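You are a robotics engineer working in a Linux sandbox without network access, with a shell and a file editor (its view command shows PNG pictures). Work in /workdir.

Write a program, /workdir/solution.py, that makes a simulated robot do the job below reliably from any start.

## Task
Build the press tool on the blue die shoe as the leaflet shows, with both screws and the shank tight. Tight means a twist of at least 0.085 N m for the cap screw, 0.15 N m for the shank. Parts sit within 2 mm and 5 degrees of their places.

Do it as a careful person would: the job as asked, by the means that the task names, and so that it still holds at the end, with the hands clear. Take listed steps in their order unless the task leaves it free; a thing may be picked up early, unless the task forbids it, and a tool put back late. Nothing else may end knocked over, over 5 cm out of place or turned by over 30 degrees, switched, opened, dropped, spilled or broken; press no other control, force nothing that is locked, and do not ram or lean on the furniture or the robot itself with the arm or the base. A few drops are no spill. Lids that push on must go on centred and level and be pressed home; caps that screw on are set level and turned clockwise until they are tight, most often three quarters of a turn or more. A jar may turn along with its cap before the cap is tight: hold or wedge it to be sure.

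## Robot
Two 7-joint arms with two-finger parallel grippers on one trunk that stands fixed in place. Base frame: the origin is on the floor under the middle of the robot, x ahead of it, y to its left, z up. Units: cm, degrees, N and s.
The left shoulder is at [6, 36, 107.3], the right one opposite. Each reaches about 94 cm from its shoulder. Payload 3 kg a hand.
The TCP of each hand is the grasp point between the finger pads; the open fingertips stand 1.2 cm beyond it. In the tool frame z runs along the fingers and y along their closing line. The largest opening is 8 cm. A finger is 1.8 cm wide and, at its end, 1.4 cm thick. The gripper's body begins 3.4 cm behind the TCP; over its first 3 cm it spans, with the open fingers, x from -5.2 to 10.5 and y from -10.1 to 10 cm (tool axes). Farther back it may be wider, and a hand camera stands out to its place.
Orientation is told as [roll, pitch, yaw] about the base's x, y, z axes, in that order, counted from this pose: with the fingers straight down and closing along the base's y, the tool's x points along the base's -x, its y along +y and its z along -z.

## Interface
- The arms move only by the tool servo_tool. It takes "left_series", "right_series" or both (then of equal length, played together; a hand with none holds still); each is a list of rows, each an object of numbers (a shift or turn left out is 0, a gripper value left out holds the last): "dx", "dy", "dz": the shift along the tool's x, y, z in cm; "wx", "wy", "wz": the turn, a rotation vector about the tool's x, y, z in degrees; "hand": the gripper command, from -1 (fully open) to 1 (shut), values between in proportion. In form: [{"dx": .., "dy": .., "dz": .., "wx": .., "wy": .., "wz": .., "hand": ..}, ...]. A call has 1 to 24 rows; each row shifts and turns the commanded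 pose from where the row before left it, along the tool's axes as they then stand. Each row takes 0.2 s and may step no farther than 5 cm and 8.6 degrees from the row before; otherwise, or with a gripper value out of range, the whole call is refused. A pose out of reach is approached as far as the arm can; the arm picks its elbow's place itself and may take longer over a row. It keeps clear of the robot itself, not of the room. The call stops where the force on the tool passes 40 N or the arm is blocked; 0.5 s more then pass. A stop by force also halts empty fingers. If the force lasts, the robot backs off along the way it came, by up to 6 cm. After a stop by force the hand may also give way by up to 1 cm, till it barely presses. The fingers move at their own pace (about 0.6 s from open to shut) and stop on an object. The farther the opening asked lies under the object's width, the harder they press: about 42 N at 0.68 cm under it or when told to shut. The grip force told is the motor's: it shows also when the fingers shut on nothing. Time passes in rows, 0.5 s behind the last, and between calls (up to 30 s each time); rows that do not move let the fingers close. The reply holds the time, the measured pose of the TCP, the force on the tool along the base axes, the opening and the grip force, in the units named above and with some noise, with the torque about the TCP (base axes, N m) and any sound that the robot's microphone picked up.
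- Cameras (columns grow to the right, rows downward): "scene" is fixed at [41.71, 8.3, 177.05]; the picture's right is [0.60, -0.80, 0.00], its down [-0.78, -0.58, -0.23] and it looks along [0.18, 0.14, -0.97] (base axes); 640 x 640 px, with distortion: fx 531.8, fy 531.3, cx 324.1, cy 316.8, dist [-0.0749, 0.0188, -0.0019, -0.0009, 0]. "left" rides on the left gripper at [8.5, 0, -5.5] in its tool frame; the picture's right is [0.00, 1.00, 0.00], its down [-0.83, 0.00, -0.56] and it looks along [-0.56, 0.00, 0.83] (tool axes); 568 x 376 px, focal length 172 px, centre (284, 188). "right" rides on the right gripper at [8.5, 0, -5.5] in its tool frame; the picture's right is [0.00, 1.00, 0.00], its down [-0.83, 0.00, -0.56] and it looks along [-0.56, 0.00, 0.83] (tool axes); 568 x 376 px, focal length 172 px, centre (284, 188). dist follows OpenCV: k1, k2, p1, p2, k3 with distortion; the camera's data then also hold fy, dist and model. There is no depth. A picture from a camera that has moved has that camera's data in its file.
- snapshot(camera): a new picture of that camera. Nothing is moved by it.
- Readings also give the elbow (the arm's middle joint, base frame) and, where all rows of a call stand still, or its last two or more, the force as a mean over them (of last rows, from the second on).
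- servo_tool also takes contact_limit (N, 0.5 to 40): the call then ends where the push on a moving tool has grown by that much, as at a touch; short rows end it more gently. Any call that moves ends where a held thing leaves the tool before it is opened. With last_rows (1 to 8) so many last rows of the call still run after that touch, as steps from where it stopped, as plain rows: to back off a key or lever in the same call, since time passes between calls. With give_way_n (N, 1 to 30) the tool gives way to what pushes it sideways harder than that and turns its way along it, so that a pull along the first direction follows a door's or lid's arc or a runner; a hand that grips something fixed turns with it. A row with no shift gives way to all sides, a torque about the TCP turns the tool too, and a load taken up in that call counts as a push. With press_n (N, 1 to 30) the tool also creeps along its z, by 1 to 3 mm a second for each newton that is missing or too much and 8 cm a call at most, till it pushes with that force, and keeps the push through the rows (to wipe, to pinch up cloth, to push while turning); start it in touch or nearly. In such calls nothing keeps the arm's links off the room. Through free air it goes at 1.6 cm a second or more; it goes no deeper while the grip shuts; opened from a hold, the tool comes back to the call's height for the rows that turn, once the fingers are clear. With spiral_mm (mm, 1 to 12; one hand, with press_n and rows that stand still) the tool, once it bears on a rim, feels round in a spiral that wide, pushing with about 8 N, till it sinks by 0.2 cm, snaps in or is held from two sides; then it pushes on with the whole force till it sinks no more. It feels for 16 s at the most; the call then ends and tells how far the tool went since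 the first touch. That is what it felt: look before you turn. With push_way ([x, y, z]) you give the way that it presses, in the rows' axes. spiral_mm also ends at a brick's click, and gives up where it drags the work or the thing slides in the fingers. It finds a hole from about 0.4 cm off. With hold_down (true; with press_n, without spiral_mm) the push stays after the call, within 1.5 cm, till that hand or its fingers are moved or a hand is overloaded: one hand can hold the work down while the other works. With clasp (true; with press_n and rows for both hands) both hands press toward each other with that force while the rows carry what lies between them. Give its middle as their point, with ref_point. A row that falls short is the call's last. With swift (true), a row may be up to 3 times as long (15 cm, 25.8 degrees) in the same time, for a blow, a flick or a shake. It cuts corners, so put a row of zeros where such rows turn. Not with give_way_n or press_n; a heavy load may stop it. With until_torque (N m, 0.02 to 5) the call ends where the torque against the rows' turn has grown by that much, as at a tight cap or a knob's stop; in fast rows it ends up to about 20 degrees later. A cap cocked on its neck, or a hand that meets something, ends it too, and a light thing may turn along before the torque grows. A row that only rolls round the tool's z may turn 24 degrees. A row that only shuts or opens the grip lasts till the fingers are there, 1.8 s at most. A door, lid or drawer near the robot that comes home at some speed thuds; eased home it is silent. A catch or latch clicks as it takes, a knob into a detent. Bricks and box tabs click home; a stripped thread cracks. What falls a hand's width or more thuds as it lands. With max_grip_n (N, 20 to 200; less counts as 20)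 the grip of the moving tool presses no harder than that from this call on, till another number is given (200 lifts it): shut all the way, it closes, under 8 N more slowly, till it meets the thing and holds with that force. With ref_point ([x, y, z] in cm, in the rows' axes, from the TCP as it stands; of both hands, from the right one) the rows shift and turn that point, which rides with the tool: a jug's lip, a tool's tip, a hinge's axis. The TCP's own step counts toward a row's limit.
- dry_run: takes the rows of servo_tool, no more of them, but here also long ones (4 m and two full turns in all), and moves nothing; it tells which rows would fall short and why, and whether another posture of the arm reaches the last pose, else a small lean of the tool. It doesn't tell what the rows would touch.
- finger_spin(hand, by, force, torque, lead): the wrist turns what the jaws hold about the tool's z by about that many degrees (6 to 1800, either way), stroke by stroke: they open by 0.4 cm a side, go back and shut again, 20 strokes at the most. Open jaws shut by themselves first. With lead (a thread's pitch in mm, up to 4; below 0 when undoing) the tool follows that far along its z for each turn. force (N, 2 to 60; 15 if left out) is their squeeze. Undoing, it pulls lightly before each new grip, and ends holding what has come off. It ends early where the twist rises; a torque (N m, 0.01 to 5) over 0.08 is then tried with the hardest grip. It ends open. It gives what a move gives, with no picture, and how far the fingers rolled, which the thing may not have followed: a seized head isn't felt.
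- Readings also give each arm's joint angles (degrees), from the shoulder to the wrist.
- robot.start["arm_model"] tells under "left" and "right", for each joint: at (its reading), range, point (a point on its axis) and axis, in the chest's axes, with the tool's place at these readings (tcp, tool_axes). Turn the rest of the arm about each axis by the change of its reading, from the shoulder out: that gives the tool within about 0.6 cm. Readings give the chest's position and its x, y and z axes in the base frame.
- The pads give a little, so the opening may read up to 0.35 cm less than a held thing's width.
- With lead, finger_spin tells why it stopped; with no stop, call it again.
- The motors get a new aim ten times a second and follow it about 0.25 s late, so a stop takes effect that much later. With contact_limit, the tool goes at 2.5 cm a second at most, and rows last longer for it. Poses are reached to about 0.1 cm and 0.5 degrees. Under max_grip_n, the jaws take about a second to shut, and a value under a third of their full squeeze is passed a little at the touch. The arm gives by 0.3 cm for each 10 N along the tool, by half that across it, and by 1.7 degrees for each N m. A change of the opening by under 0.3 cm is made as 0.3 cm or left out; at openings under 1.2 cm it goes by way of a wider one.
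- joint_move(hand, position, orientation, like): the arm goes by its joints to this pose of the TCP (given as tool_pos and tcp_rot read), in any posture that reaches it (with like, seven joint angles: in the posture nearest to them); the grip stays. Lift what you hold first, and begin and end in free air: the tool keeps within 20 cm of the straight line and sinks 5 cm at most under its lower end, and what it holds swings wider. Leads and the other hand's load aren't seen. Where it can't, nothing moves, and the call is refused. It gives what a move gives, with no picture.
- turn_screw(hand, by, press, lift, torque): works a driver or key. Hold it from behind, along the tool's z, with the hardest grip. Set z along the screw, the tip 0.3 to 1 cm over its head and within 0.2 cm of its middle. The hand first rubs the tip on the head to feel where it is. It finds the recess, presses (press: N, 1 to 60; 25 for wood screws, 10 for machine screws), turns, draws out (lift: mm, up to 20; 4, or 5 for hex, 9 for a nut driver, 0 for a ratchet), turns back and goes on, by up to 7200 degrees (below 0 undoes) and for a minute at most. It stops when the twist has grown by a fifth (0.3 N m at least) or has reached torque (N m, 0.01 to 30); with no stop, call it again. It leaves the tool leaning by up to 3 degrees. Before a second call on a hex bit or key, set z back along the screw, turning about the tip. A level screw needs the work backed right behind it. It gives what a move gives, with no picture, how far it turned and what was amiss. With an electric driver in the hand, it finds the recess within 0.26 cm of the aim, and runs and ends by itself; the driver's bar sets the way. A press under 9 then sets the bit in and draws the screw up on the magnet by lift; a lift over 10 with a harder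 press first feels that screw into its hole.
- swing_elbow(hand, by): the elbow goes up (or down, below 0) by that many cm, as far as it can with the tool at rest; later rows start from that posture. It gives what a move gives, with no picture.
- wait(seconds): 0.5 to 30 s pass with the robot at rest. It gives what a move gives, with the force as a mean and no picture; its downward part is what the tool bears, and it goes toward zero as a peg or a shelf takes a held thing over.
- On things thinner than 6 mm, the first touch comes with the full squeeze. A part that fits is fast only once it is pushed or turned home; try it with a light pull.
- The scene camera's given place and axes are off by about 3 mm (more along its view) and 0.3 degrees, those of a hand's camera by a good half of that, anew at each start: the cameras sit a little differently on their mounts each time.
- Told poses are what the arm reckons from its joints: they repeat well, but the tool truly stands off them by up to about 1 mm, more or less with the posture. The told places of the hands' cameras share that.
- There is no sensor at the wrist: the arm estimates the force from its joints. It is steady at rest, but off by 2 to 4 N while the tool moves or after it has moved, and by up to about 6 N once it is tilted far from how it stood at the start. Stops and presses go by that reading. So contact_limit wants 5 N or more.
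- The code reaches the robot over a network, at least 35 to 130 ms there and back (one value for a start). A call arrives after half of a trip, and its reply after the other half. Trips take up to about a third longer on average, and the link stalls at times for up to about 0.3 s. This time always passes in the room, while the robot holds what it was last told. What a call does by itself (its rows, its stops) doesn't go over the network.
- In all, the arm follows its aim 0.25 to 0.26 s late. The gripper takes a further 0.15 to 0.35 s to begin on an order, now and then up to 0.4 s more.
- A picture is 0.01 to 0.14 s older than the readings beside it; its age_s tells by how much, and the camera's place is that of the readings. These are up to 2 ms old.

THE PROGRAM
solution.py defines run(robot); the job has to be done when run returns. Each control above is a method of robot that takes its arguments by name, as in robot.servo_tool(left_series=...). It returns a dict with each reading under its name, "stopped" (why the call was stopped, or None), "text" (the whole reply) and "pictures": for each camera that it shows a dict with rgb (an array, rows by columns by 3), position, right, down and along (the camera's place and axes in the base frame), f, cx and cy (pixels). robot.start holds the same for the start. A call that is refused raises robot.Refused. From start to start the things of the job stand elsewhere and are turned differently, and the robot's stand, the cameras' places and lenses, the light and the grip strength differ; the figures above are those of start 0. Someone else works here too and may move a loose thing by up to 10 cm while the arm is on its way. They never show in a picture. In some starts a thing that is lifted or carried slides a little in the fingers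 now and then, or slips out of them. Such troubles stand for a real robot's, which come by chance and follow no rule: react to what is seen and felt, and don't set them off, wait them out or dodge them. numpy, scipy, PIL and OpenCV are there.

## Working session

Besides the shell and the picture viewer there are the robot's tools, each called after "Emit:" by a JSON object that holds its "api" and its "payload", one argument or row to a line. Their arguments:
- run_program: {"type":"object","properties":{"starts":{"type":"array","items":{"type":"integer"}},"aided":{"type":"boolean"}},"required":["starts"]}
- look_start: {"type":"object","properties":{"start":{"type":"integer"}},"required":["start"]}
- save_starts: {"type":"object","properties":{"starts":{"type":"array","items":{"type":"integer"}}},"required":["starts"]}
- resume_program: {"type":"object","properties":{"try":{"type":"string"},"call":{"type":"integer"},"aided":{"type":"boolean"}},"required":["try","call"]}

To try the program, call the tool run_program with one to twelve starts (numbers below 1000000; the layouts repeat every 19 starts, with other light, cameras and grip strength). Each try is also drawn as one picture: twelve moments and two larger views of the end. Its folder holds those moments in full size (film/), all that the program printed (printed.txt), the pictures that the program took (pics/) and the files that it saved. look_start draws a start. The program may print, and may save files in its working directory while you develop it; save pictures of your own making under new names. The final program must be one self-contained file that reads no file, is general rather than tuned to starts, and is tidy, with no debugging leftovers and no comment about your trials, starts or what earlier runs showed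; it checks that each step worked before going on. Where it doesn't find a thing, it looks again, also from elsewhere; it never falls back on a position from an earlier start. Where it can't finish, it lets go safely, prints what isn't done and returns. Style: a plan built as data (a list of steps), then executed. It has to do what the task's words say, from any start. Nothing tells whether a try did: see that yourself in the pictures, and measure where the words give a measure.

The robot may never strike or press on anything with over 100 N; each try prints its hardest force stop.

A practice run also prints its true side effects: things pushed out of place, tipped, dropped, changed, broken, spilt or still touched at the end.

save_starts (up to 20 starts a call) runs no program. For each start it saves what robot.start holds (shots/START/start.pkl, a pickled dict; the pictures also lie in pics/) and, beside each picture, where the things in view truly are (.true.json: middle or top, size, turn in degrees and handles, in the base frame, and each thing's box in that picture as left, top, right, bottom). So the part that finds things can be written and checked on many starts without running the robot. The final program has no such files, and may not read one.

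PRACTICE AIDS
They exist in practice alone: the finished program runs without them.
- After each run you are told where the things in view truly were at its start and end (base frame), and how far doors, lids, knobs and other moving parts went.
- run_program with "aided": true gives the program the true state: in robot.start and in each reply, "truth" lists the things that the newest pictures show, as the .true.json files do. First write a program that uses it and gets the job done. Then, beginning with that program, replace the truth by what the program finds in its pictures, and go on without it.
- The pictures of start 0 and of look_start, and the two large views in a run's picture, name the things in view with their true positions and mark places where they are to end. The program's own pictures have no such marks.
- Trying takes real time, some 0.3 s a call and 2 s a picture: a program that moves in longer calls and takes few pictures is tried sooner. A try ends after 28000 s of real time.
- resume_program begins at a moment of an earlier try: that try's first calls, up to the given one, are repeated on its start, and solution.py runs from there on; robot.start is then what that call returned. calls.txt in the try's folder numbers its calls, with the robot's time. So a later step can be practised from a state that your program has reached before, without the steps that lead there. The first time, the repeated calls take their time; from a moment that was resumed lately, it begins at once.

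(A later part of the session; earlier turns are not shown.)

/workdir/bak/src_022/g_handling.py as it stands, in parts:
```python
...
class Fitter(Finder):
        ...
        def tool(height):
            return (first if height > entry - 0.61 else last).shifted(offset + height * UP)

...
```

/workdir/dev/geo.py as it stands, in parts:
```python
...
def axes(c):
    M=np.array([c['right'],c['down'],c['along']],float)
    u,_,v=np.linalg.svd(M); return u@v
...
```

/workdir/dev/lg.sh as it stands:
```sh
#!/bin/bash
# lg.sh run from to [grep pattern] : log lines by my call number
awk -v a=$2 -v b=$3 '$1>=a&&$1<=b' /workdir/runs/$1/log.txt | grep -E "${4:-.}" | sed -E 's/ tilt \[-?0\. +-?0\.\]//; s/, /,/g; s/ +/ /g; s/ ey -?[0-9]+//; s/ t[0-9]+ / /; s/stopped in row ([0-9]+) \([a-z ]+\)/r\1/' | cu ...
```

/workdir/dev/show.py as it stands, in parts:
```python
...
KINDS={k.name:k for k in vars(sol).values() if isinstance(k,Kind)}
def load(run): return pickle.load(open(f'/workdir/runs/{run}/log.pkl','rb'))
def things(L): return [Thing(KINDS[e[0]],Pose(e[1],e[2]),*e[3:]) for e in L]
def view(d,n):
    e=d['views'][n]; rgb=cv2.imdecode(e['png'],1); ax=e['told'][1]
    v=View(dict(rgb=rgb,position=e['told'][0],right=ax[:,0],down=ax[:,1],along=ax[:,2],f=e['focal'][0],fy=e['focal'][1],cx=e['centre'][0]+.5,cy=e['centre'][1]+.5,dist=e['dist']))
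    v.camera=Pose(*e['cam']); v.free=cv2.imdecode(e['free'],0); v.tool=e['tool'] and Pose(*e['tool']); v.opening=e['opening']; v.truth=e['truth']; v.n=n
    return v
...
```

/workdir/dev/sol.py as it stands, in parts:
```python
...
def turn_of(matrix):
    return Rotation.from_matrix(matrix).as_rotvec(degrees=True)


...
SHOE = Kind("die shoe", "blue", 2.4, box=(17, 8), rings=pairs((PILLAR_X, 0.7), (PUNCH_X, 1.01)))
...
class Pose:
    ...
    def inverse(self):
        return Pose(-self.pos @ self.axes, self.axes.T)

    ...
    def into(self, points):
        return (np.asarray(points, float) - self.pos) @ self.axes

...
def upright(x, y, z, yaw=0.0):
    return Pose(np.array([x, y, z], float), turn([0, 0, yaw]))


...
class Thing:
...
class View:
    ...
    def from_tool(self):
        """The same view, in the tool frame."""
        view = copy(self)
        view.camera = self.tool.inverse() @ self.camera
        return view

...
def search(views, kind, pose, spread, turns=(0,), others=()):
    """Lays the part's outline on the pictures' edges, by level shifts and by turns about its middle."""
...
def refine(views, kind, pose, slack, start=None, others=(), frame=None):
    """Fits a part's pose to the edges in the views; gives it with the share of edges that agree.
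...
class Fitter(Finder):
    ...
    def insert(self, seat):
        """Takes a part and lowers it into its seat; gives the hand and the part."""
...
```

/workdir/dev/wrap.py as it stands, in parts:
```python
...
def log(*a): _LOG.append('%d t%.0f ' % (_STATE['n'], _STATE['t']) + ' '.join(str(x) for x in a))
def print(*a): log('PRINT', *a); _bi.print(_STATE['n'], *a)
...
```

```bash
cd /workdir && python3 - <<'E'
import glob,re,numpy as np
np.set_printoptions(precision=3,suppress=True)
R=[];cur=[]
for f in glob.glob('runs/023*/log.txt'):
    for l in open(f):
        m=re.search(r' (IN)?MISS \[(.*?)\]',l)
        if m:
            cur.append([float(x) for x in m.group(2).split()])
            if m.group(1):
                if 'touch' not in l: R.append(cur[-5:])
                cur=[]
R=np.array(R); r=np.linalg.norm(R,axis=2); print(len(R),'rms',np.sqrt((r**2).mean(0)),'p95',np.percentile(r,95,axis=0),'mean',R.mean(0).ravel())
print([np.corrcoef(R[:,i].ravel(),R[:,i+1].ravel())[0,1].round(2) for i in range(4)])
E
```

```text
143 rms [0.051 0.047 0.05  0.048 0.049] p95 [0.086 0.085 0.082 0.089 0.086] mean [ 0.007  0.004  0.    -0.002 -0.006 -0.002  0.001  0.002  0.009 -0.01 ]
[np.float64(-0.07), np.float64(-0.25), np.float64(-0.04), np.float64(0.14)]
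```

```bash
cd /workdir && cat > dev/t_hold.py <<'E'
# in-hand position along the tool's x (at the part's middle): believed, true, and as seen with loose slack
import sys,glob; sys.path.insert(0,'/workdir/dev')
from show import *
np.set_printoptions(precision=2, suppress=True, linewidth=200)
R={}
for r in sorted(glob.glob('/workdir/runs/'+sys.argv[1])):
    r=r.split('/')[-1]; d=load(r); last=None
    for e in d['slides']:
        k=KINDS[e['kind']]; held=Pose(*e['held']); vs=[view(d,n) for n in e['n']]; mid=Thing(k,held).middle; T=[]
        again=last and last[0] is k and e['n'][0]-last[1]<20; last=k,e['n'][0]
        for v in vs:
            c=[v.tool.into(t['centre']) for t in v.truth if t['name']==k.name]
            if c: T.append(min(c,key=lambda c:np.linalg.norm(c-mid)))
        if len(T)<2 or again or np.linalg.norm(T[0]-T[1])>.8: continue
        true=np.mean(T,0); lean=np.degrees(np.arcsin(held.axes[0,2]))
        p,s=refine([v.from_tool() for v in vs],k,held,(.15,.03,.02,.2,.2,0),frame=upright(0,0,0)); seen=Thing(k,p).middle
        p2,s=refine([v.from_tool() for v in vs],k,held,(.15,.03,.15,.2,.2,0),frame=upright(0,0,0)); seen2=Thing(k,p2).middle
        if abs(lean)>3: print(r[9:],e['n'][0],k.name,'lean %.0f'%lean,'believed',mid,'true-believed',true-mid,'seen-true x %.2f'%(seen-true)[0],(seen2-true)[[0,2]],'sup %.2f'%s)
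        else: R.setdefault(k.name,[]).append([mid[0],true[0],*(true-mid)[[0,2]],(seen-true)[0],*(seen2-true)[[0,2]],s])
print('believed x, true x, true-believed x z, seen-true x, seen2-true x z, support')
for k,A in R.items(): print('%-14s'%k,len(A),'median',np.median(A,0),'sd',np.std(A,0))
E
python3 dev/t_hold.py '023*'
```

```text
19 140 guide pillar lean -30 believed [ 1.12 -0.    3.57] true-believed [-0.05  0.02  0.12] seen-true x -0.04 [-0.03 -0.13] sup 0.90
19 372 die spring lean -8 believed [0.16 0.   1.15] true-believed [-0.11 -0.   -0.01] seen-true x 0.09 [0.06 0.03] sup 0.65
19 584 cap screw lean -85 believed [ 1.24 -0.    0.95] true-believed [ 0.07 -0.01  0.04] seen-true x -0.05 [-0.1  -0.01] sup 0.70
19 622 cap screw lean -58 believed [ 0.63 -0.    1.61] true-believed [ 0.05 -0.07  0.14] seen-true x -0.04 [-0.05 -0.13] sup 0.70
21 55 die spring lean 20 believed [-0.38  0.    1.17] true-believed [ 0.09 -0.    0.05] seen-true x -0.04 [-0.07 -0.01] sup 0.64
21 118 guide pillar lean -20 believed [1.06 0.   2.95] true-believed [ 0.15 -0.01 -0.14] seen-true x -0.20 [-0.17  0.02] sup 0.89
21 151 die bush lean -8 believed [ 0.16 -0.    1.22] true-believed [ 0.15 -0.01 -0.01] seen-true x -0.17 [-0.17  0.01] sup 0.91
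21 230 die bush lean -14 believed [ 0.35 -0.    1.18] true-believed [ 0.07 -0.02  0.  ] seen-true x -0.05 [-0.09  0.04] sup 0.96
21 337 die spring lean -8 believed [ 0.16 -0.    1.1 ] true-believed [ 0.07 -0.02 -0.06] seen-true x -0.13 [-0.08  0.01] sup 0.65
21 404 punch lean -8 believed [ 0.45 -0.    3.08] true-believed [ 0.06  0.05 -0.11] seen-true x -0.11 [-0.14  0.17] sup 0.96
21 436 punch lean -14 believed [ 0.78 -0.    3.08] true-believed [ 0.04 -0.02 -0.03] seen-true x -0.08 [-0.12  0.11] sup 0.96
21 538 cap screw lean -8 believed [0.24 0.   1.99] true-believed [ 0.08  0.01 -0.13] seen-true x -0.26 [-0.18  0.03] sup 0.85
21 773 shank lean -8 believed [ 0.18 -0.    1.39] true-believed [ 0.11  0.03 -0.03] seen-true x -0.13 [-0.02 -0.06] sup 0.81
22 150 die bush lean -8 believed [0.16 0.   1.21] true-believed [ 0.08 -0.01 -0.  ] seen-true x -0.10 [-0.12  0.03] sup 0.89
22 216 stripper plate lean -8 believed [-0.32 -0.    0.5 ] true-believed [ 0.06 -0.02  0.02] seen-true x -0.05 [-0.05 -0.  ] sup 0.77
24 51 die spring lean -27 believed [ 0.58 -0.    1.16] true-believed [-0.03 -0.03  0.  ] seen-true x 0.06 [0.04 0.02] sup 0.66
24 211 stripper plate lean -8 believed [-0.31  0.    0.58] true-believed [ 0.07  0.01 -0.01] seen-true x -0.07 [-0.07  0.05] sup 0.74
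24 419 clamp bridge lean -20 believed [0.06 0.   1.08] true-believed [ 0.07  0.   -0.02] seen-true x -0.09 [-0.07  0.01] sup 0.87
24 605 hex driver lean -8 believed [ 0.69 -0.    4.28] true-believed [ 0.01  0.08 -0.09] seen-true x -0.05 [-0.02  0.05] sup 0.82
24 641 hex driver lean -8 believed [ 0.69 -0.    4.28] true-believed [ 0.   -0.   -0.09] seen-true x 0.01 [0.06 0.04] sup 0.82
24 678 hex driver lean -8 believed [ 0.69 -0.    4.28] true-believed [ 0.02  0.04 -0.02] seen-true x -0.07 [ 0.   -0.06] sup 0.88
25 205 stripper plate lean -8 believed [-0.29  0.    0.6 ] true-believed [ 0.04 -0.01  0.01] seen-true x -0.07 [-0.06 -0.03] sup 0.78
27 201 stripper plate lean -8 believed [-0.22 -0.    0.59] true-believed [ 0.04  0.   -0.04] seen-true x -0.06 [-0.07  0.05] sup 0.79
31 53 die bush lean 20 believed [-0.47 -0.    1.25] true-believed [-0.07  0.02  0.03] seen-true x 0.04 [-0.05  0.05] sup 1.00
31 213 stripper plate lean -8 believed [-0.27  0.    0.55] true-believed [-0.03  0.06 -0.04] seen-true x 0.01 [0.   0.09] sup 0.79
31 284 die spring lean 8 believed [-0.18 -0.    1.06] true-believed [-0.04 -0.05  0.  ] seen-true x -0.01 [-0.01  0.  ] sup 0.83
31 589 hex driver lean -14 believed [0.96 0.   4.19] true-believed [ 0.01  0.01 -0.06] seen-true x -0.00 [0.03 0.02] sup 0.89
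31 621 hex driver lean -14 believed [0.96 0.   4.19] true-believed [ 0.03 -0.01 -0.03] seen-true x -0.02 [ 0.02 -0.02] sup 0.96
31 651 hex driver lean -14 believed [0.96 0.   4.19] true-believed [ 0.03 -0.03 -0.04] seen-true x -0.02 [0. 0.] sup 0.87
32 54 die bush lean 27 believed [-0.6  -0.    1.24] true-believed [ 0.01 -0.03 -0.01] seen-true x 0.02 [-0.13  0.13] sup 0.96
32 79 die spring lean -8 believed [0.16 0.   1.07] true-believed [-0.04 -0.05  0.08] seen-true x 0.08 [ 0.05 -0.04] sup 0.86
32 139 guide pillar lean -14 believed [ 0.78 -0.    2.97] true-believed [-0.01  0.01  0.04] seen-true x 0.08 [-0.1   0.06] sup 0.83
32 216 guide pillar lean 63 believed [-2.39 -0.    2.25] true-believed [ 0.08 -0.03  0.01] seen-true x -0.07 [-0.15  0.05] sup 0.83
32 599 punch lean -8 believed [0.46 0.   3.16] true-believed [-0.04 -0.04  0.01] seen-true x -0.02 [-0.05  0.07] sup 0.93
32 703 cap screw lean -8 believed [ 0.25 -0.    1.89] true-believed [-0.15 -0.01  0.19] seen-true x 0.25 [ 0.09 -0.06] sup 0.81
32 811 hex driver lean 34 believed [-2.47 -0.    3.71] true-believed [ 0.01  0.01 -0.07] seen-true x -0.09 [ 0.04 -0.06] sup 0.83
32 849 hex driver lean 34 believed [-2.47 -0.    3.71] true-believed [ 0.01  0.03 -0.05] seen-true x -0.07 [ 0.06 -0.07] sup 0.79
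32 888 hex driver lean 34 believed [-2.47 -0.    3.71] true-believed [-0.03 -0.04 -0.09] seen-true x -0.05 [0.02 0.04] sup 0.84
32 920 shank lean -8 believed [0.16 0.   1.35] true-believed [-0.02 -0.04  0.  ] seen-true x 0.02 [ 0.03 -0.01] sup 0.89
33 52 die bush lean 34 believed [-0.81  0.    1.16] true-believed [-0.03  0.   -0.01] seen-true x -0.07 [-0.07  0.01] sup 0.94
33 79 die spring lean 20 believed [-0.44  0.    1.19] true-believed [0.06 0.02 0.02] seen-true x -0.10 [-0.07 -0.04] sup 0.75
33 202 die bush lean -8 believed [0.13 0.   1.24] true-believed [ 0.06  0.02 -0.02] seen-true x -0.10 [-0.11  0.02] sup 0.95
33 237 stripper plate lean -14 believed [-0.15  0.    0.65] true-believed [-0.    0.01  0.03] seen-true x -0.01 [-0.01 -0.01] sup 0.77
33 345 punch plate lean -14 believed [-0.21 -0.    0.58] true-believed [ 0.04 -0.   -0.05] seen-true x -0.06 [-0.05 -0.01] sup 0.89
33 450 clamp bridge lean -14 believed [-0.08  0.    1.02] true-believed [ 0.04  0.   -0.05] seen-true x -0.10 [ 0.   -0.04] sup 0.93
33 626 hex driver lean -27 believed [ 1.88 -0.    3.95] true-believed [-0.05 -0.05  0.  ] seen-true x 0.07 [ 0.08 -0.07] sup 0.73
33 661 hex driver lean -27 believed [ 1.88 -0.    3.95] true-believed [-0.05  0.01 -0.02] seen-true x 0.04 [ 0.07 -0.08] sup 0.89
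33 691 hex driver lean -27 believed [ 1.88 -0.    3.95] true-believed [-0.13  0.   -0.02] seen-true x 0.13 [ 0.14 -0.02] sup 0.89
believed x, true x, true-believed x z, seen-true x, seen2-true x z, support
guide pillar   18 median [ 0.01  0.05  0.04  0.01 -0.12 -0.12 -0.02  0.87] sd [0.03 0.04 0.04 0.02 0.04 0.03 0.03 0.04]
die spring     17 median [ 0.01 -0.04 -0.05 -0.   -0.02 -0.02  0.01  0.71] sd [0.03 0.07 0.06 0.03 0.04 0.05 0.03 0.1 ]
punch plate    9 median [-0.36 -0.34  0.03  0.01 -0.02 -0.   -0.03  0.84] sd [0.02 0.04 0.03 0.13 0.02 0.02 0.06 0.11]
punch          17 median [-0.    0.07  0.06 -0.06 -0.11 -0.15  0.1   0.93] sd [0.03 0.05 0.05 0.03 0.04 0.04 0.03 0.05]
clamp bridge   8 median [-0.34 -0.27  0.06 -0.01 -0.05 -0.02 -0.02  0.85] sd [0.03 0.04 0.03 0.09 0.04 0.04 0.03 0.06]
cap screw      17 median [ 0.01 -0.04 -0.01 -0.01 -0.08 -0.06 -0.02  0.87] sd [0.03 0.05 0.05 0.04 0.04 0.03 0.03 0.04]
hex driver     19 median [ 0.02  0.09  0.08 -0.05 -0.11  0.02 -0.05  0.9 ] sd [0.02 0.05 0.03 0.03 0.06 0.04 0.03 0.05]
shank          8 median [ 0.02  0.03  0.02 -0.   -0.03  0.06 -0.07  0.98] sd [0.03 0.04 0.03 0.01 0.04 0.03 0.03 0.06]
die bush       12 median [ 0.    0.04  0.04 -0.   -0.09 -0.12  0.04  0.87] sd [0.02 0.05 0.04 0.03 0.04 0.04 0.03 0.09]
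stripper plate 2 median [-0.37 -0.34  0.02 -0.04 -0.02 -0.02  0.01  0.76] sd [0.   0.02 0.02 0.03 0.01 0.   0.06 0.01]
```

```bash
cd /workdir && cat > dev/t_bias.py <<'E'
# camera bias: half the difference of the shoe's place in opposite views, along the tool's x and y
import sys,glob; sys.path.insert(0,'/workdir/dev')
from show import *
np.set_printoptions(precision=3, suppress=True, linewidth=200)
ALL=[]
for r in sorted(glob.glob('/workdir/runs/'+sys.argv[1])):
    r=r.split('/')[-1]; d=load(r); R={}
    for f in d['fits']:
        if f['kind']=='die shoe' and len(f['n'])==2 and not any(o[0]=='punch plate' and o[1][2]>80 for o in f['others']):
            vs=[view(d,n) for n in f['n']]
            if vs[0].tool.tilt<177: continue
            P=[refine([v],SHOE,Pose(*f['pose']),(.4,.4,0,0,0,3),None,things(f['others']))[0] for v in vs]
            Z=refine(vs,SHOE,Pose(*f['pose']),(.4,.4,.4,0,0,3),None,things(f['others']))[0].pos[2]-74
            m=(vs[0].told.inverse()@vs[0].camera)
            R.setdefault(tuple(np.round(np.r_[m.pos,turn_of(m.axes)],2)),[]).append([*((P[0].pos-P[1].pos)@vs[0].tool.axes/2)[:2],(P[0].yaw+P[1].yaw)/2+90,Z])
    for k,A in R.items(): print(r[9:],np.array(k),len(A),np.mean(A,0),np.std(A,0)[:2]); ALL.append(np.mean(A,0))
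print(np.mean(ALL,0),np.std(ALL,0))
E
python3 dev/t_bias.py '023*' | tail -9
```

```text
27 [0.1  0.11 0.15 0.24 0.05 0.13] 9 [ 0.013  0.     0.126 -0.028] [0.01  0.006]
27 [-0.13  0.03  0.17  0.16  0.04  0.01] 5 [ 0.028 -0.006  0.031 -0.044] [0.006 0.007]
31 [ 0.16  0.03  0.09  0.17 -0.    0.  ] 9 [-0.005  0.012  0.01  -0.005] [0.007 0.005]
31 [0.   0.06 0.13 0.02 0.02 0.15] 3 [ 0.012 -0.004 -0.011 -0.042] [0.012 0.004]
32 [-0.13  0.11  0.03  0.02  0.01  0.03] 8 [-0.004  0.014  0.043 -0.037] [0.006 0.007]
32 [ 0.06  0.01 -0.16  0.02 -0.07  0.03] 7 [-0.007  0.011  0.021 -0.005] [0.003 0.007]
33 [-0.04 -0.09 -0.22 -0.02  0.01  0.26] 9 [-0.011  0.002  0.023  0.021] [0.008 0.009]
33 [ 0.01 -0.14 -0.09  0.24 -0.12  0.08] 3 [-0.012  0.008  0.091  0.016] [0.012 0.003]
[-0.006  0.004  0.011  0.007] [0.014 0.012 0.053 0.032]
```

```bash
cd /workdir && W=165 dev/lg.sh 023_start19 88 124 "feel|held|fit|LOC|fingers"; W=165 dev/lg.sh 023_start32 148 180 "feel|held|fit|LOC|fingers"
```

```text
92 feel<lower l contact=6 [66.06,0.79,83.93] [-0.1,5.2,-90.1] F [-0.6,0.8,-0.8] Tz 0.01 w 1.38 23.1 INMISS [ 0. -0.01]
93 feel<lower l contact=7.0 [66.06,0.73,83.76] [0.0,5.4,-90.2] F [-1.1,0.1,0.3] Tz 0.0 w 1.38 23.2 !! r4: touch
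95 feel<lower l contact=7.0 [66.03,0.84,83.77] [0.2,5.1,-89.8] F [-0.4,-0.2,-1.9] Tz 0.09 w 1.38 23.5 !! r3: touch
97 feel<lower l contact=7.0 [66.1,0.75,83.75] [-0.2,4.8,-89.8] F [-1.1,0.8,-1.4] Tz 0.14 w 1.38 22.9 !! r4: touch
99 feel<lower l contact=7.0 [66.11,0.88,83.78] [0.2,5.1,-89.8] F [0.3,1.0,-1.2] Tz 0.13 w 1.38 22.5 !! r4: touch
101 feel<lower l contact=7.0 [65.96,0.81,83.78] [0.2,5.1,-89.8] F [0.2,0.1,0.4] Tz 0.14 w 1.38 23.0 !! r4: touch
103 feel<lower l contact=7.0 [66.04,0.83,83.76] [-0.2,4.8,-89.8] F [0.5,1.5,-2.1] Tz 0.18 w 1.38 23.2 !! r4: touch
105 fingers<let_go l [66.07,0.79,84.1] [-0.1,5.5,-89.8] F [-0.4,0.6,-3.1] Tz 0.08 w 2.17 0.1 
112 fit sight<sight_built die shoe [109,112] [66. 7.07 74. ] yaw -89.9 moved [-0.01 0.02 0. ] sup 0.89 
112 fit sight_leaning<sight_seated guide pillar [109,112] [66.01 0.87 74.5 ] yaw -89.9 tilt [0.1 0.6] moved [-0. -0.01 -0. ] sup 0.12 TRUE err [-0.38 3.81 2.5 ] y173
121 LOCATE guide pillar [115,118,121] spread 3.0 score 0.91 [66.44 -2.83 76.63] tilt 116 TRUE err [0.04 0.07 0.13] y173.0 t116
149 feel<lower l contact=6 [76.03,-9.23,83.96] [-0.2,-9.3,-49.7] F [-1.4,-0.4,-1.7] Tz 0.06 w 1.35 25.2 INMISS [ 0.02 -0.04]
150 feel<lower l contact=7.0 [76.04,-9.24,83.96] [-0.3,-9.3,-49.7] F [-1.3,-0.6,-1.0] Tz 0.09 w 1.35 25.0 !! r4: touch
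152 feel<lower l contact=7.0 [76.01,-9.2,83.96] [0.2,-9.0,-50.1] F [0.3,-1.2,-0.4] Tz 0.0 w 1.35 25.1 !! r4: touch
154 feel<lower l contact=7.0 [76.04,-9.22,83.96] [0.1,-9.0,-50.1] F [0.7,-1.8,-0.8] Tz -0.01 w 1.35 24.9 !! r4: touch
156 feel<lower l contact=7.0 [76.08,-9.24,83.95] [-0.4,-9.3,-50.0] F [0.5,-1.4,-1.0] Tz -0.15 w 1.35 25.5 !! r4: touch
158 feel<lower l contact=7.0 [75.91,-9.15,83.96] [0.0,-9.2,-49.7] F [0.7,-1.5,-0.2] Tz 0.01 w 1.35 25.1 !! r4: touch
160 feel<lower l contact=7.0 [76.04,-9.17,83.95] [0.0,-9.2,-50.2] F [0.6,-1.2,-1.1] Tz 0.11 w 1.35 24.7 !! r5: touch
162 fingers<let_go l [75.93,-9.28,84.25] [0.0,-9.2,-49.7] F [1.4,-0.9,-1.4] Tz -0.06 w 2.15 0.0 !! heard: thud
169 fit sight<sight_built die shoe [166,169] [76. -2.92 74. ] yaw -90.0 moved [-0. -0.01 0. ] sup 0.97 
169 fit sight_leaning<sight_seated guide pillar [166,169] [76. -9.13 74.5 ] yaw -90.0 tilt [0.1 0.8] moved [-0. -0.01 -0. ] sup 0.22 TRUE err [-0.19 6.53 4.3 ] y111.
```

```bash
cd /workdir && ls && wc -l src/*.py && cat src/a_head.py src/b_parts.py
```

```text
__pycache__
bak
dev
pics
runs
shots
solution.py
src
start0
   51 src/a_head.py
  222 src/b_parts.py
  316 src/c_vision.py
  165 src/d_locate.py
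  221 src/e_arm.py
  315 src/f_bench.py
  380 src/g_handling.py
  143 src/h_screws.py
   54 src/i_plan.py
 1867 total
"""Builds the press tool on the blue die shoe. Lengths are in cm, angles in degrees."""
import re
from contextlib import suppress
from copy import copy
from dataclasses import dataclass, field
from itertools import chain, product

import cv2
import numpy as np
from scipy.optimize import least_squares
from scipy.spatial import KDTree
from scipy.spatial.transform import Rotation

UP = np.array([0.0, 0.0, 1.0])
FINGERS_DOWN = np.diag([-1.0, 1.0, -1.0])
TABLE = 74.0


class Trouble(Exception):
    """A step did not go as it should."""


def unit(v):
    v = np.asarray(v, float)
    return v / np.maximum(np.linalg.norm(v, axis=-1, keepdims=True), 1e-9)


def wrap(angle, period=360.0):
    return (angle + period / 2) % period - period / 2


def turn(vector):
    return cv2.Rodrigues(np.radians(np.asarray(vector, float)))[0]


def turn_of(matrix):
    return Rotation.from_matrix(matrix).as_rotvec(degrees=True)


def heading(yaw):
    return np.array([np.cos(np.radians(yaw)), np.sin(np.radians(yaw)), 0.0])


def bearing(v):
    return float(np.degrees(np.arctan2(v[1], v[0])))


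def tool_axes(yaw, lean=0.0):
    """Fingers down, turned by yaw; a lean over 0 tips the hand toward its camera's side."""
    return turn([0, 0, yaw]) @ turn([0, -lean, 0]) @ FINGERS_DOWN


# ------------------------------------------------------------------------------------- the parts

@dataclass(frozen=True)
class Kind:
    """A shape with its origin in the middle of its foot: a box, or a stack of cylinders."""
    name: str
    colour: str
    height: float
    box: tuple = ()      # length, width
    drums: tuple = ()    # (from z, to z, radius) each
    rings: tuple = ()    # (x, radius) of each circle that shows on the top face
    grip: float = 0.0    # height of the TCP over the foot when it is carried
    step: int = 10       # the turn after which it can be taken or set down alike

    @property
    def width(self):
        return self.box[1] if self.box else 2 * self.drums[-1][2]

    @property
    def turns(self):
        return range(0, 360, 180 if self.box else self.step)

    @property
    def reversible(self):
        return len(self.drums) == 1

    @property
    def stands(self):
        """Whether it stands safely on the bare bench."""
        return len(self.drums) < 2 and self.height < 2 * self.width


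def pairs(*rings):
    return tuple((side * x, radius) for x, radius in rings for side in (-1, 1))


PILLAR_X, PUNCH_X, SCREW_X = 6.2, 1.5, 3.7
SHOE = Kind("die shoe", "blue", 2.4, box=(17, 8), rings=pairs((PILLAR_X, 0.7), (PUNCH_X, 1.01)))
LUG = Kind("shoe's lug", "blue", 0.9, box=(2.2, 4))
BOLT = Kind("shoe's bolt", "grey", 0.55, drums=((0, 0.55, 0.58),))
BLOCK = Kind("tool block", "white", 2.6, box=(19, 9))
STAND = Kind("driver stand", "white", 4.0, box=(6, 6), rings=((0, 0.42),))
DRIVER = Kind("hex driver", "orange", 12.6, drums=((0, 7, 0.25), (7, 12.1, 1.43)), rings=((0, 1.07),),
              grip=10.4, step=45)
PILLAR = Kind("guide pillar", "grey", 9.0, drums=((0, 9, 0.7),), rings=((0, 0.55),), grip=7.4)
BUSH = Kind("die bush", "brass", 2.2, drums=((0, 2.2, 1.0),), rings=((0, 0.36),), grip=2.2)
SPRING = Kind("die spring", "red", 3.0, drums=((0, 3, 1.13),), rings=((0, 0.8),), grip=2.5)
PUNCH = Kind("punch", "grey", 5.5, drums=((0, 4.7, 0.3), (4.7, 5.5, 0.6)), grip=5.75)
SCREW = Kind("cap screw", "grey", 3.1, drums=((0, 2.5, 0.3), (2.5, 3.1, 0.5)), rings=((0, 0.28),), grip=3.4)
SHANK = Kind("shank", "grey", 3.9, drums=((0, 0.9, 0.5), (0.9, 3.9, 1.25)), rings=((0, 1.1),), grip=3.2)
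STRIPPER = Kind("stripper plate", "grey", 0.8, box=(15.2, 4), grip=0.8,
                rings=pairs((PILLAR_X, 0.78), (PUNCH_X, 0.38)))
PUNCH_PLATE = Kind("punch plate", "grey", 1.2, box=(15.2, 4), grip=0.9,
                   rings=pairs((PILLAR_X, 0.78), (PUNCH_X, 0.38), (SCREW_X, 0.34)))
BRIDGE = Kind("clamp bridge", "yellow", 1.8, box=(9.6, 3.6), grip=1.7,
              rings=pairs((SCREW_X, 0.36)) + ((0, 0.53),))
SHOE_FIXINGS = [(kind, (side * 9.6, 0, z)) for kind, z in ((LUG, 0), (BOLT, LUG.height)) for side in (-1, 1)]
BLOCK_PLACES = [(PILLAR, (-7.5, 2.4, 0.8)), (PILLAR, (-7.5, -2.4, 0.8)),
                (PUNCH, (-3, 2.4, 0.55)), (PUNCH, (-3, -2.4, 0.55)),
                (SCREW, (1, 2.4, 1.2)), (SCREW, (1, -2.4, 1.2)), (SHANK, (6, 0, 1.7))]


@dataclass(eq=False)
class Pose:
    pos: np.ndarray
    axes: np.ndarray = field(default_factory=lambda: np.eye(3))

    def __matmul__(self, other):
        return Pose(self.out(other.pos), self.axes @ other.axes)

    def inverse(self):
        return Pose(-self.pos @ self.axes, self.axes.T)

    def out(self, points):
        return np.asarray(points, float) @ self.axes.T + self.pos

    def into(self, points):
        return (np.asarray(points, float) - self.pos) @ self.axes

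    def shifted(self, by):
        return Pose(self.pos + by, self.axes)

    @property
    def yaw(self):
        return bearing(self.axes[:, 0])

    @property
    def tilt(self):
        return float(np.degrees(np.arccos(np.clip(self.axes[2, 2], -1, 1))))


def upright(x, y, z, yaw=0.0):
    return Pose(np.array([x, y, z], float), turn([0, 0, yaw]))


DRIVER_IN_STAND = upright(0, 0, 0.55, 22.5)


@dataclass(eq=False)
class Thing:
    kind: Kind
    pose: Pose
    built: bool = False
    holder: "Thing" = None
    doubt: float = 0.0      # how far it may have gone from pose
    handled: bool = False   # once the fingers have been at it, it may lie in any way

    @property
    def middle(self):
        return self.pose.out(self.kind.height / 2 * UP)

    @property
    def top(self):
        return self.pose.out(skin(self.kind))[:, 2].max()

    @property
    def ways_up(self):
        """Its pose, and the same end over end where both ends are alike."""
        return [self.pose] + [self.pose @ Pose(self.kind.height * UP, turn([0, 180, 0]))] * self.kind.reversible

    def contains(self, points):
        local = self.pose.into(points)
        if self.kind.box:
            return (np.abs(local - self.kind.height / 2 * UP) < np.array([*self.kind.box, self.kind.height]) / 2).all(1)
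        return np.any([(local[:, 2] > low) & (local[:, 2] < high) & (np.hypot(*local[:, :2].T) < radius)
                       for low, high, radius in self.kind.drums], 0)

    def hides(self, points, eye, margin=0.15):
        """Which of the points lie in or behind it, as seen from eye."""
        near = self.pose.into(points)
        rays = self.pose.into(eye) - near + 1e-9

        def between(axis, low, high):
            return np.sort(np.clip((np.array([[low], [high]]) - near[:, axis]) / rays[:, axis], 0, 1), 0)

        if self.kind.box:
            spans = [between(axis, -size / 2 - margin, size / 2 + margin) for axis, size in enumerate(self.kind.box)]
            enter, leave = np.stack(spans + [between(2, 0, self.kind.height)], 1)
            return enter.max(0) < leave.min(0)
        hidden = np.zeros(len(near), bool)
        nearest = -(near[:, :2] * rays[:, :2]).sum(1) / (rays[:, :2] ** 2).sum(1)
        for low, high, radius in self.kind.drums:
            enter, leave = between(2, low, high)
            passes = near + np.clip(nearest, enter, leave)[:, None] * rays
            hidden |= (enter < leave) & (np.hypot(*passes[:, :2].T) < radius + margin)
        return hidden


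def arc(centre, radius, count, start=0.0, span=2 * np.pi):
    angle = start + span * (np.arange(count) + 0.5) / count
    cos, sin = np.cos(angle), np.sin(angle)
    return np.asarray(centre) + radius * np.c_[cos, sin, 0 * cos], np.c_[-sin, cos, 0 * cos]


def line(a, b, count):
    a, b = np.asarray(a, float), np.asarray(b, float)
    return a + (b - a) * (np.arange(count)[:, None] + 0.5) / count, np.tile(unit(b - a), (count, 1))


def joined(pieces):
    return np.vstack([piece[0] for piece in pieces]), np.vstack([piece[1] for piece in pieces])


def outline(kind, eye):
    """Points and tangents of the edges that show from eye, all in the part's frame."""
    top = kind.height
    pieces = [arc((x, 0, top), radius, 12) for x, radius in kind.rings if eye[2] > top]
    if kind.box:
        corners = np.array([[-1, -1], [1, -1], [1, 1], [-1, 1]]) * kind.box / 2
        for a, b in zip(corners, np.roll(corners, -1, 0)):
            count = int(10 + np.linalg.norm(b - a))
            pieces.append(line((*a, top), (*b, top), count))
            if (eye[:2] - a) @ unit(a + b) > 0.1 * abs(eye[2]):
                pieces.append(line((*a, 0), (*b, 0), count // 2))
        return joined(pieces)
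    toward, far = np.arctan2(eye[1], eye[0]), max(np.hypot(*eye[:2]), 1e-6)
    for low, high, radius in kind.drums:
        half = np.arccos(min(radius / far, 1.0))
        for angle in (toward - half, toward + half) if half else ():
            x, y = radius * np.cos(angle), radius * np.sin(angle)
            pieces.append(line((x, y, low + 0.1), (x, y, high - 0.1), int(3 + 2.5 * (high - low))))
        for z, faces_eye in [(low + 0.08, eye[2] < low)] + [(top - 0.08, eye[2] > top)] * (high == top):
            if faces_eye:
                pieces.append(arc((0, 0, z), radius, 14, toward + half, 2 * (np.pi - half)))
            elif half:
                pieces.append(arc((0, 0, z), radius, 8, toward - half, 2 * half))
    points, tangents = joined(pieces)
    shows = ~Thing(kind, upright(0, 0, 0)).hides(points, eye, -0.05)
    return points[shows], tangents[shows]


def core(kind):
    """Points spread through the inside of a part."""
    if kind.box:
        return np.array([(x * kind.box[0], y * kind.box[1], kind.height / 2)
                         for x in (-0.45, -0.17, 0.17, 0.45) for y in (-0.33, 0.33)])
    low = kind.drums[-1][0] if kind is DRIVER else 0
    return np.linspace(low + 0.3, kind.height - 0.3, 6)[:, None] * UP


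def skin(kind):
    """Points all over a part's top and sides, for keeping clear of it."""
    if kind.box:
        axes = [np.linspace(-size / 2, size / 2, int(size) + 2) for size in kind.box]
        return np.stack(np.meshgrid(*axes, [0, kind.height]), -1).reshape(-1, 3)
    return np.vstack([arc((0, 0, z), radius, 10)[0] for low, high, radius in kind.drums
                      for z in np.linspace(low, high, int(high - low) + 2)])


def resting(kind, spot, yaw, tilt=0.0):
    """The pose of a part whose middle is over the spot and whose lowest point is level with it."""
    axes = turn([0, 0, yaw]) @ turn([0, tilt, 0])
    lowest = 0 if kind.box else min(z * axes[2, 2] - radius * abs(axes[2, 0])
                                    for low, high, radius in kind.drums for z in (low, high))
    return Pose(np.r_[spot[:2] - kind.height / 2 * axes[:2, 2], spot[2] - lowest], axes)


def lying_tilt(kind):
    """How far from upright a round part comes to lie: on its head and its tip, or on a long drum."""
    (_, _, thin), (low, high, thick) = kind.drums[0], kind.drums[-1]
    return 90 - (np.degrees(np.arctan2(thick - thin, low)) if high - low < 1 else 0)
```

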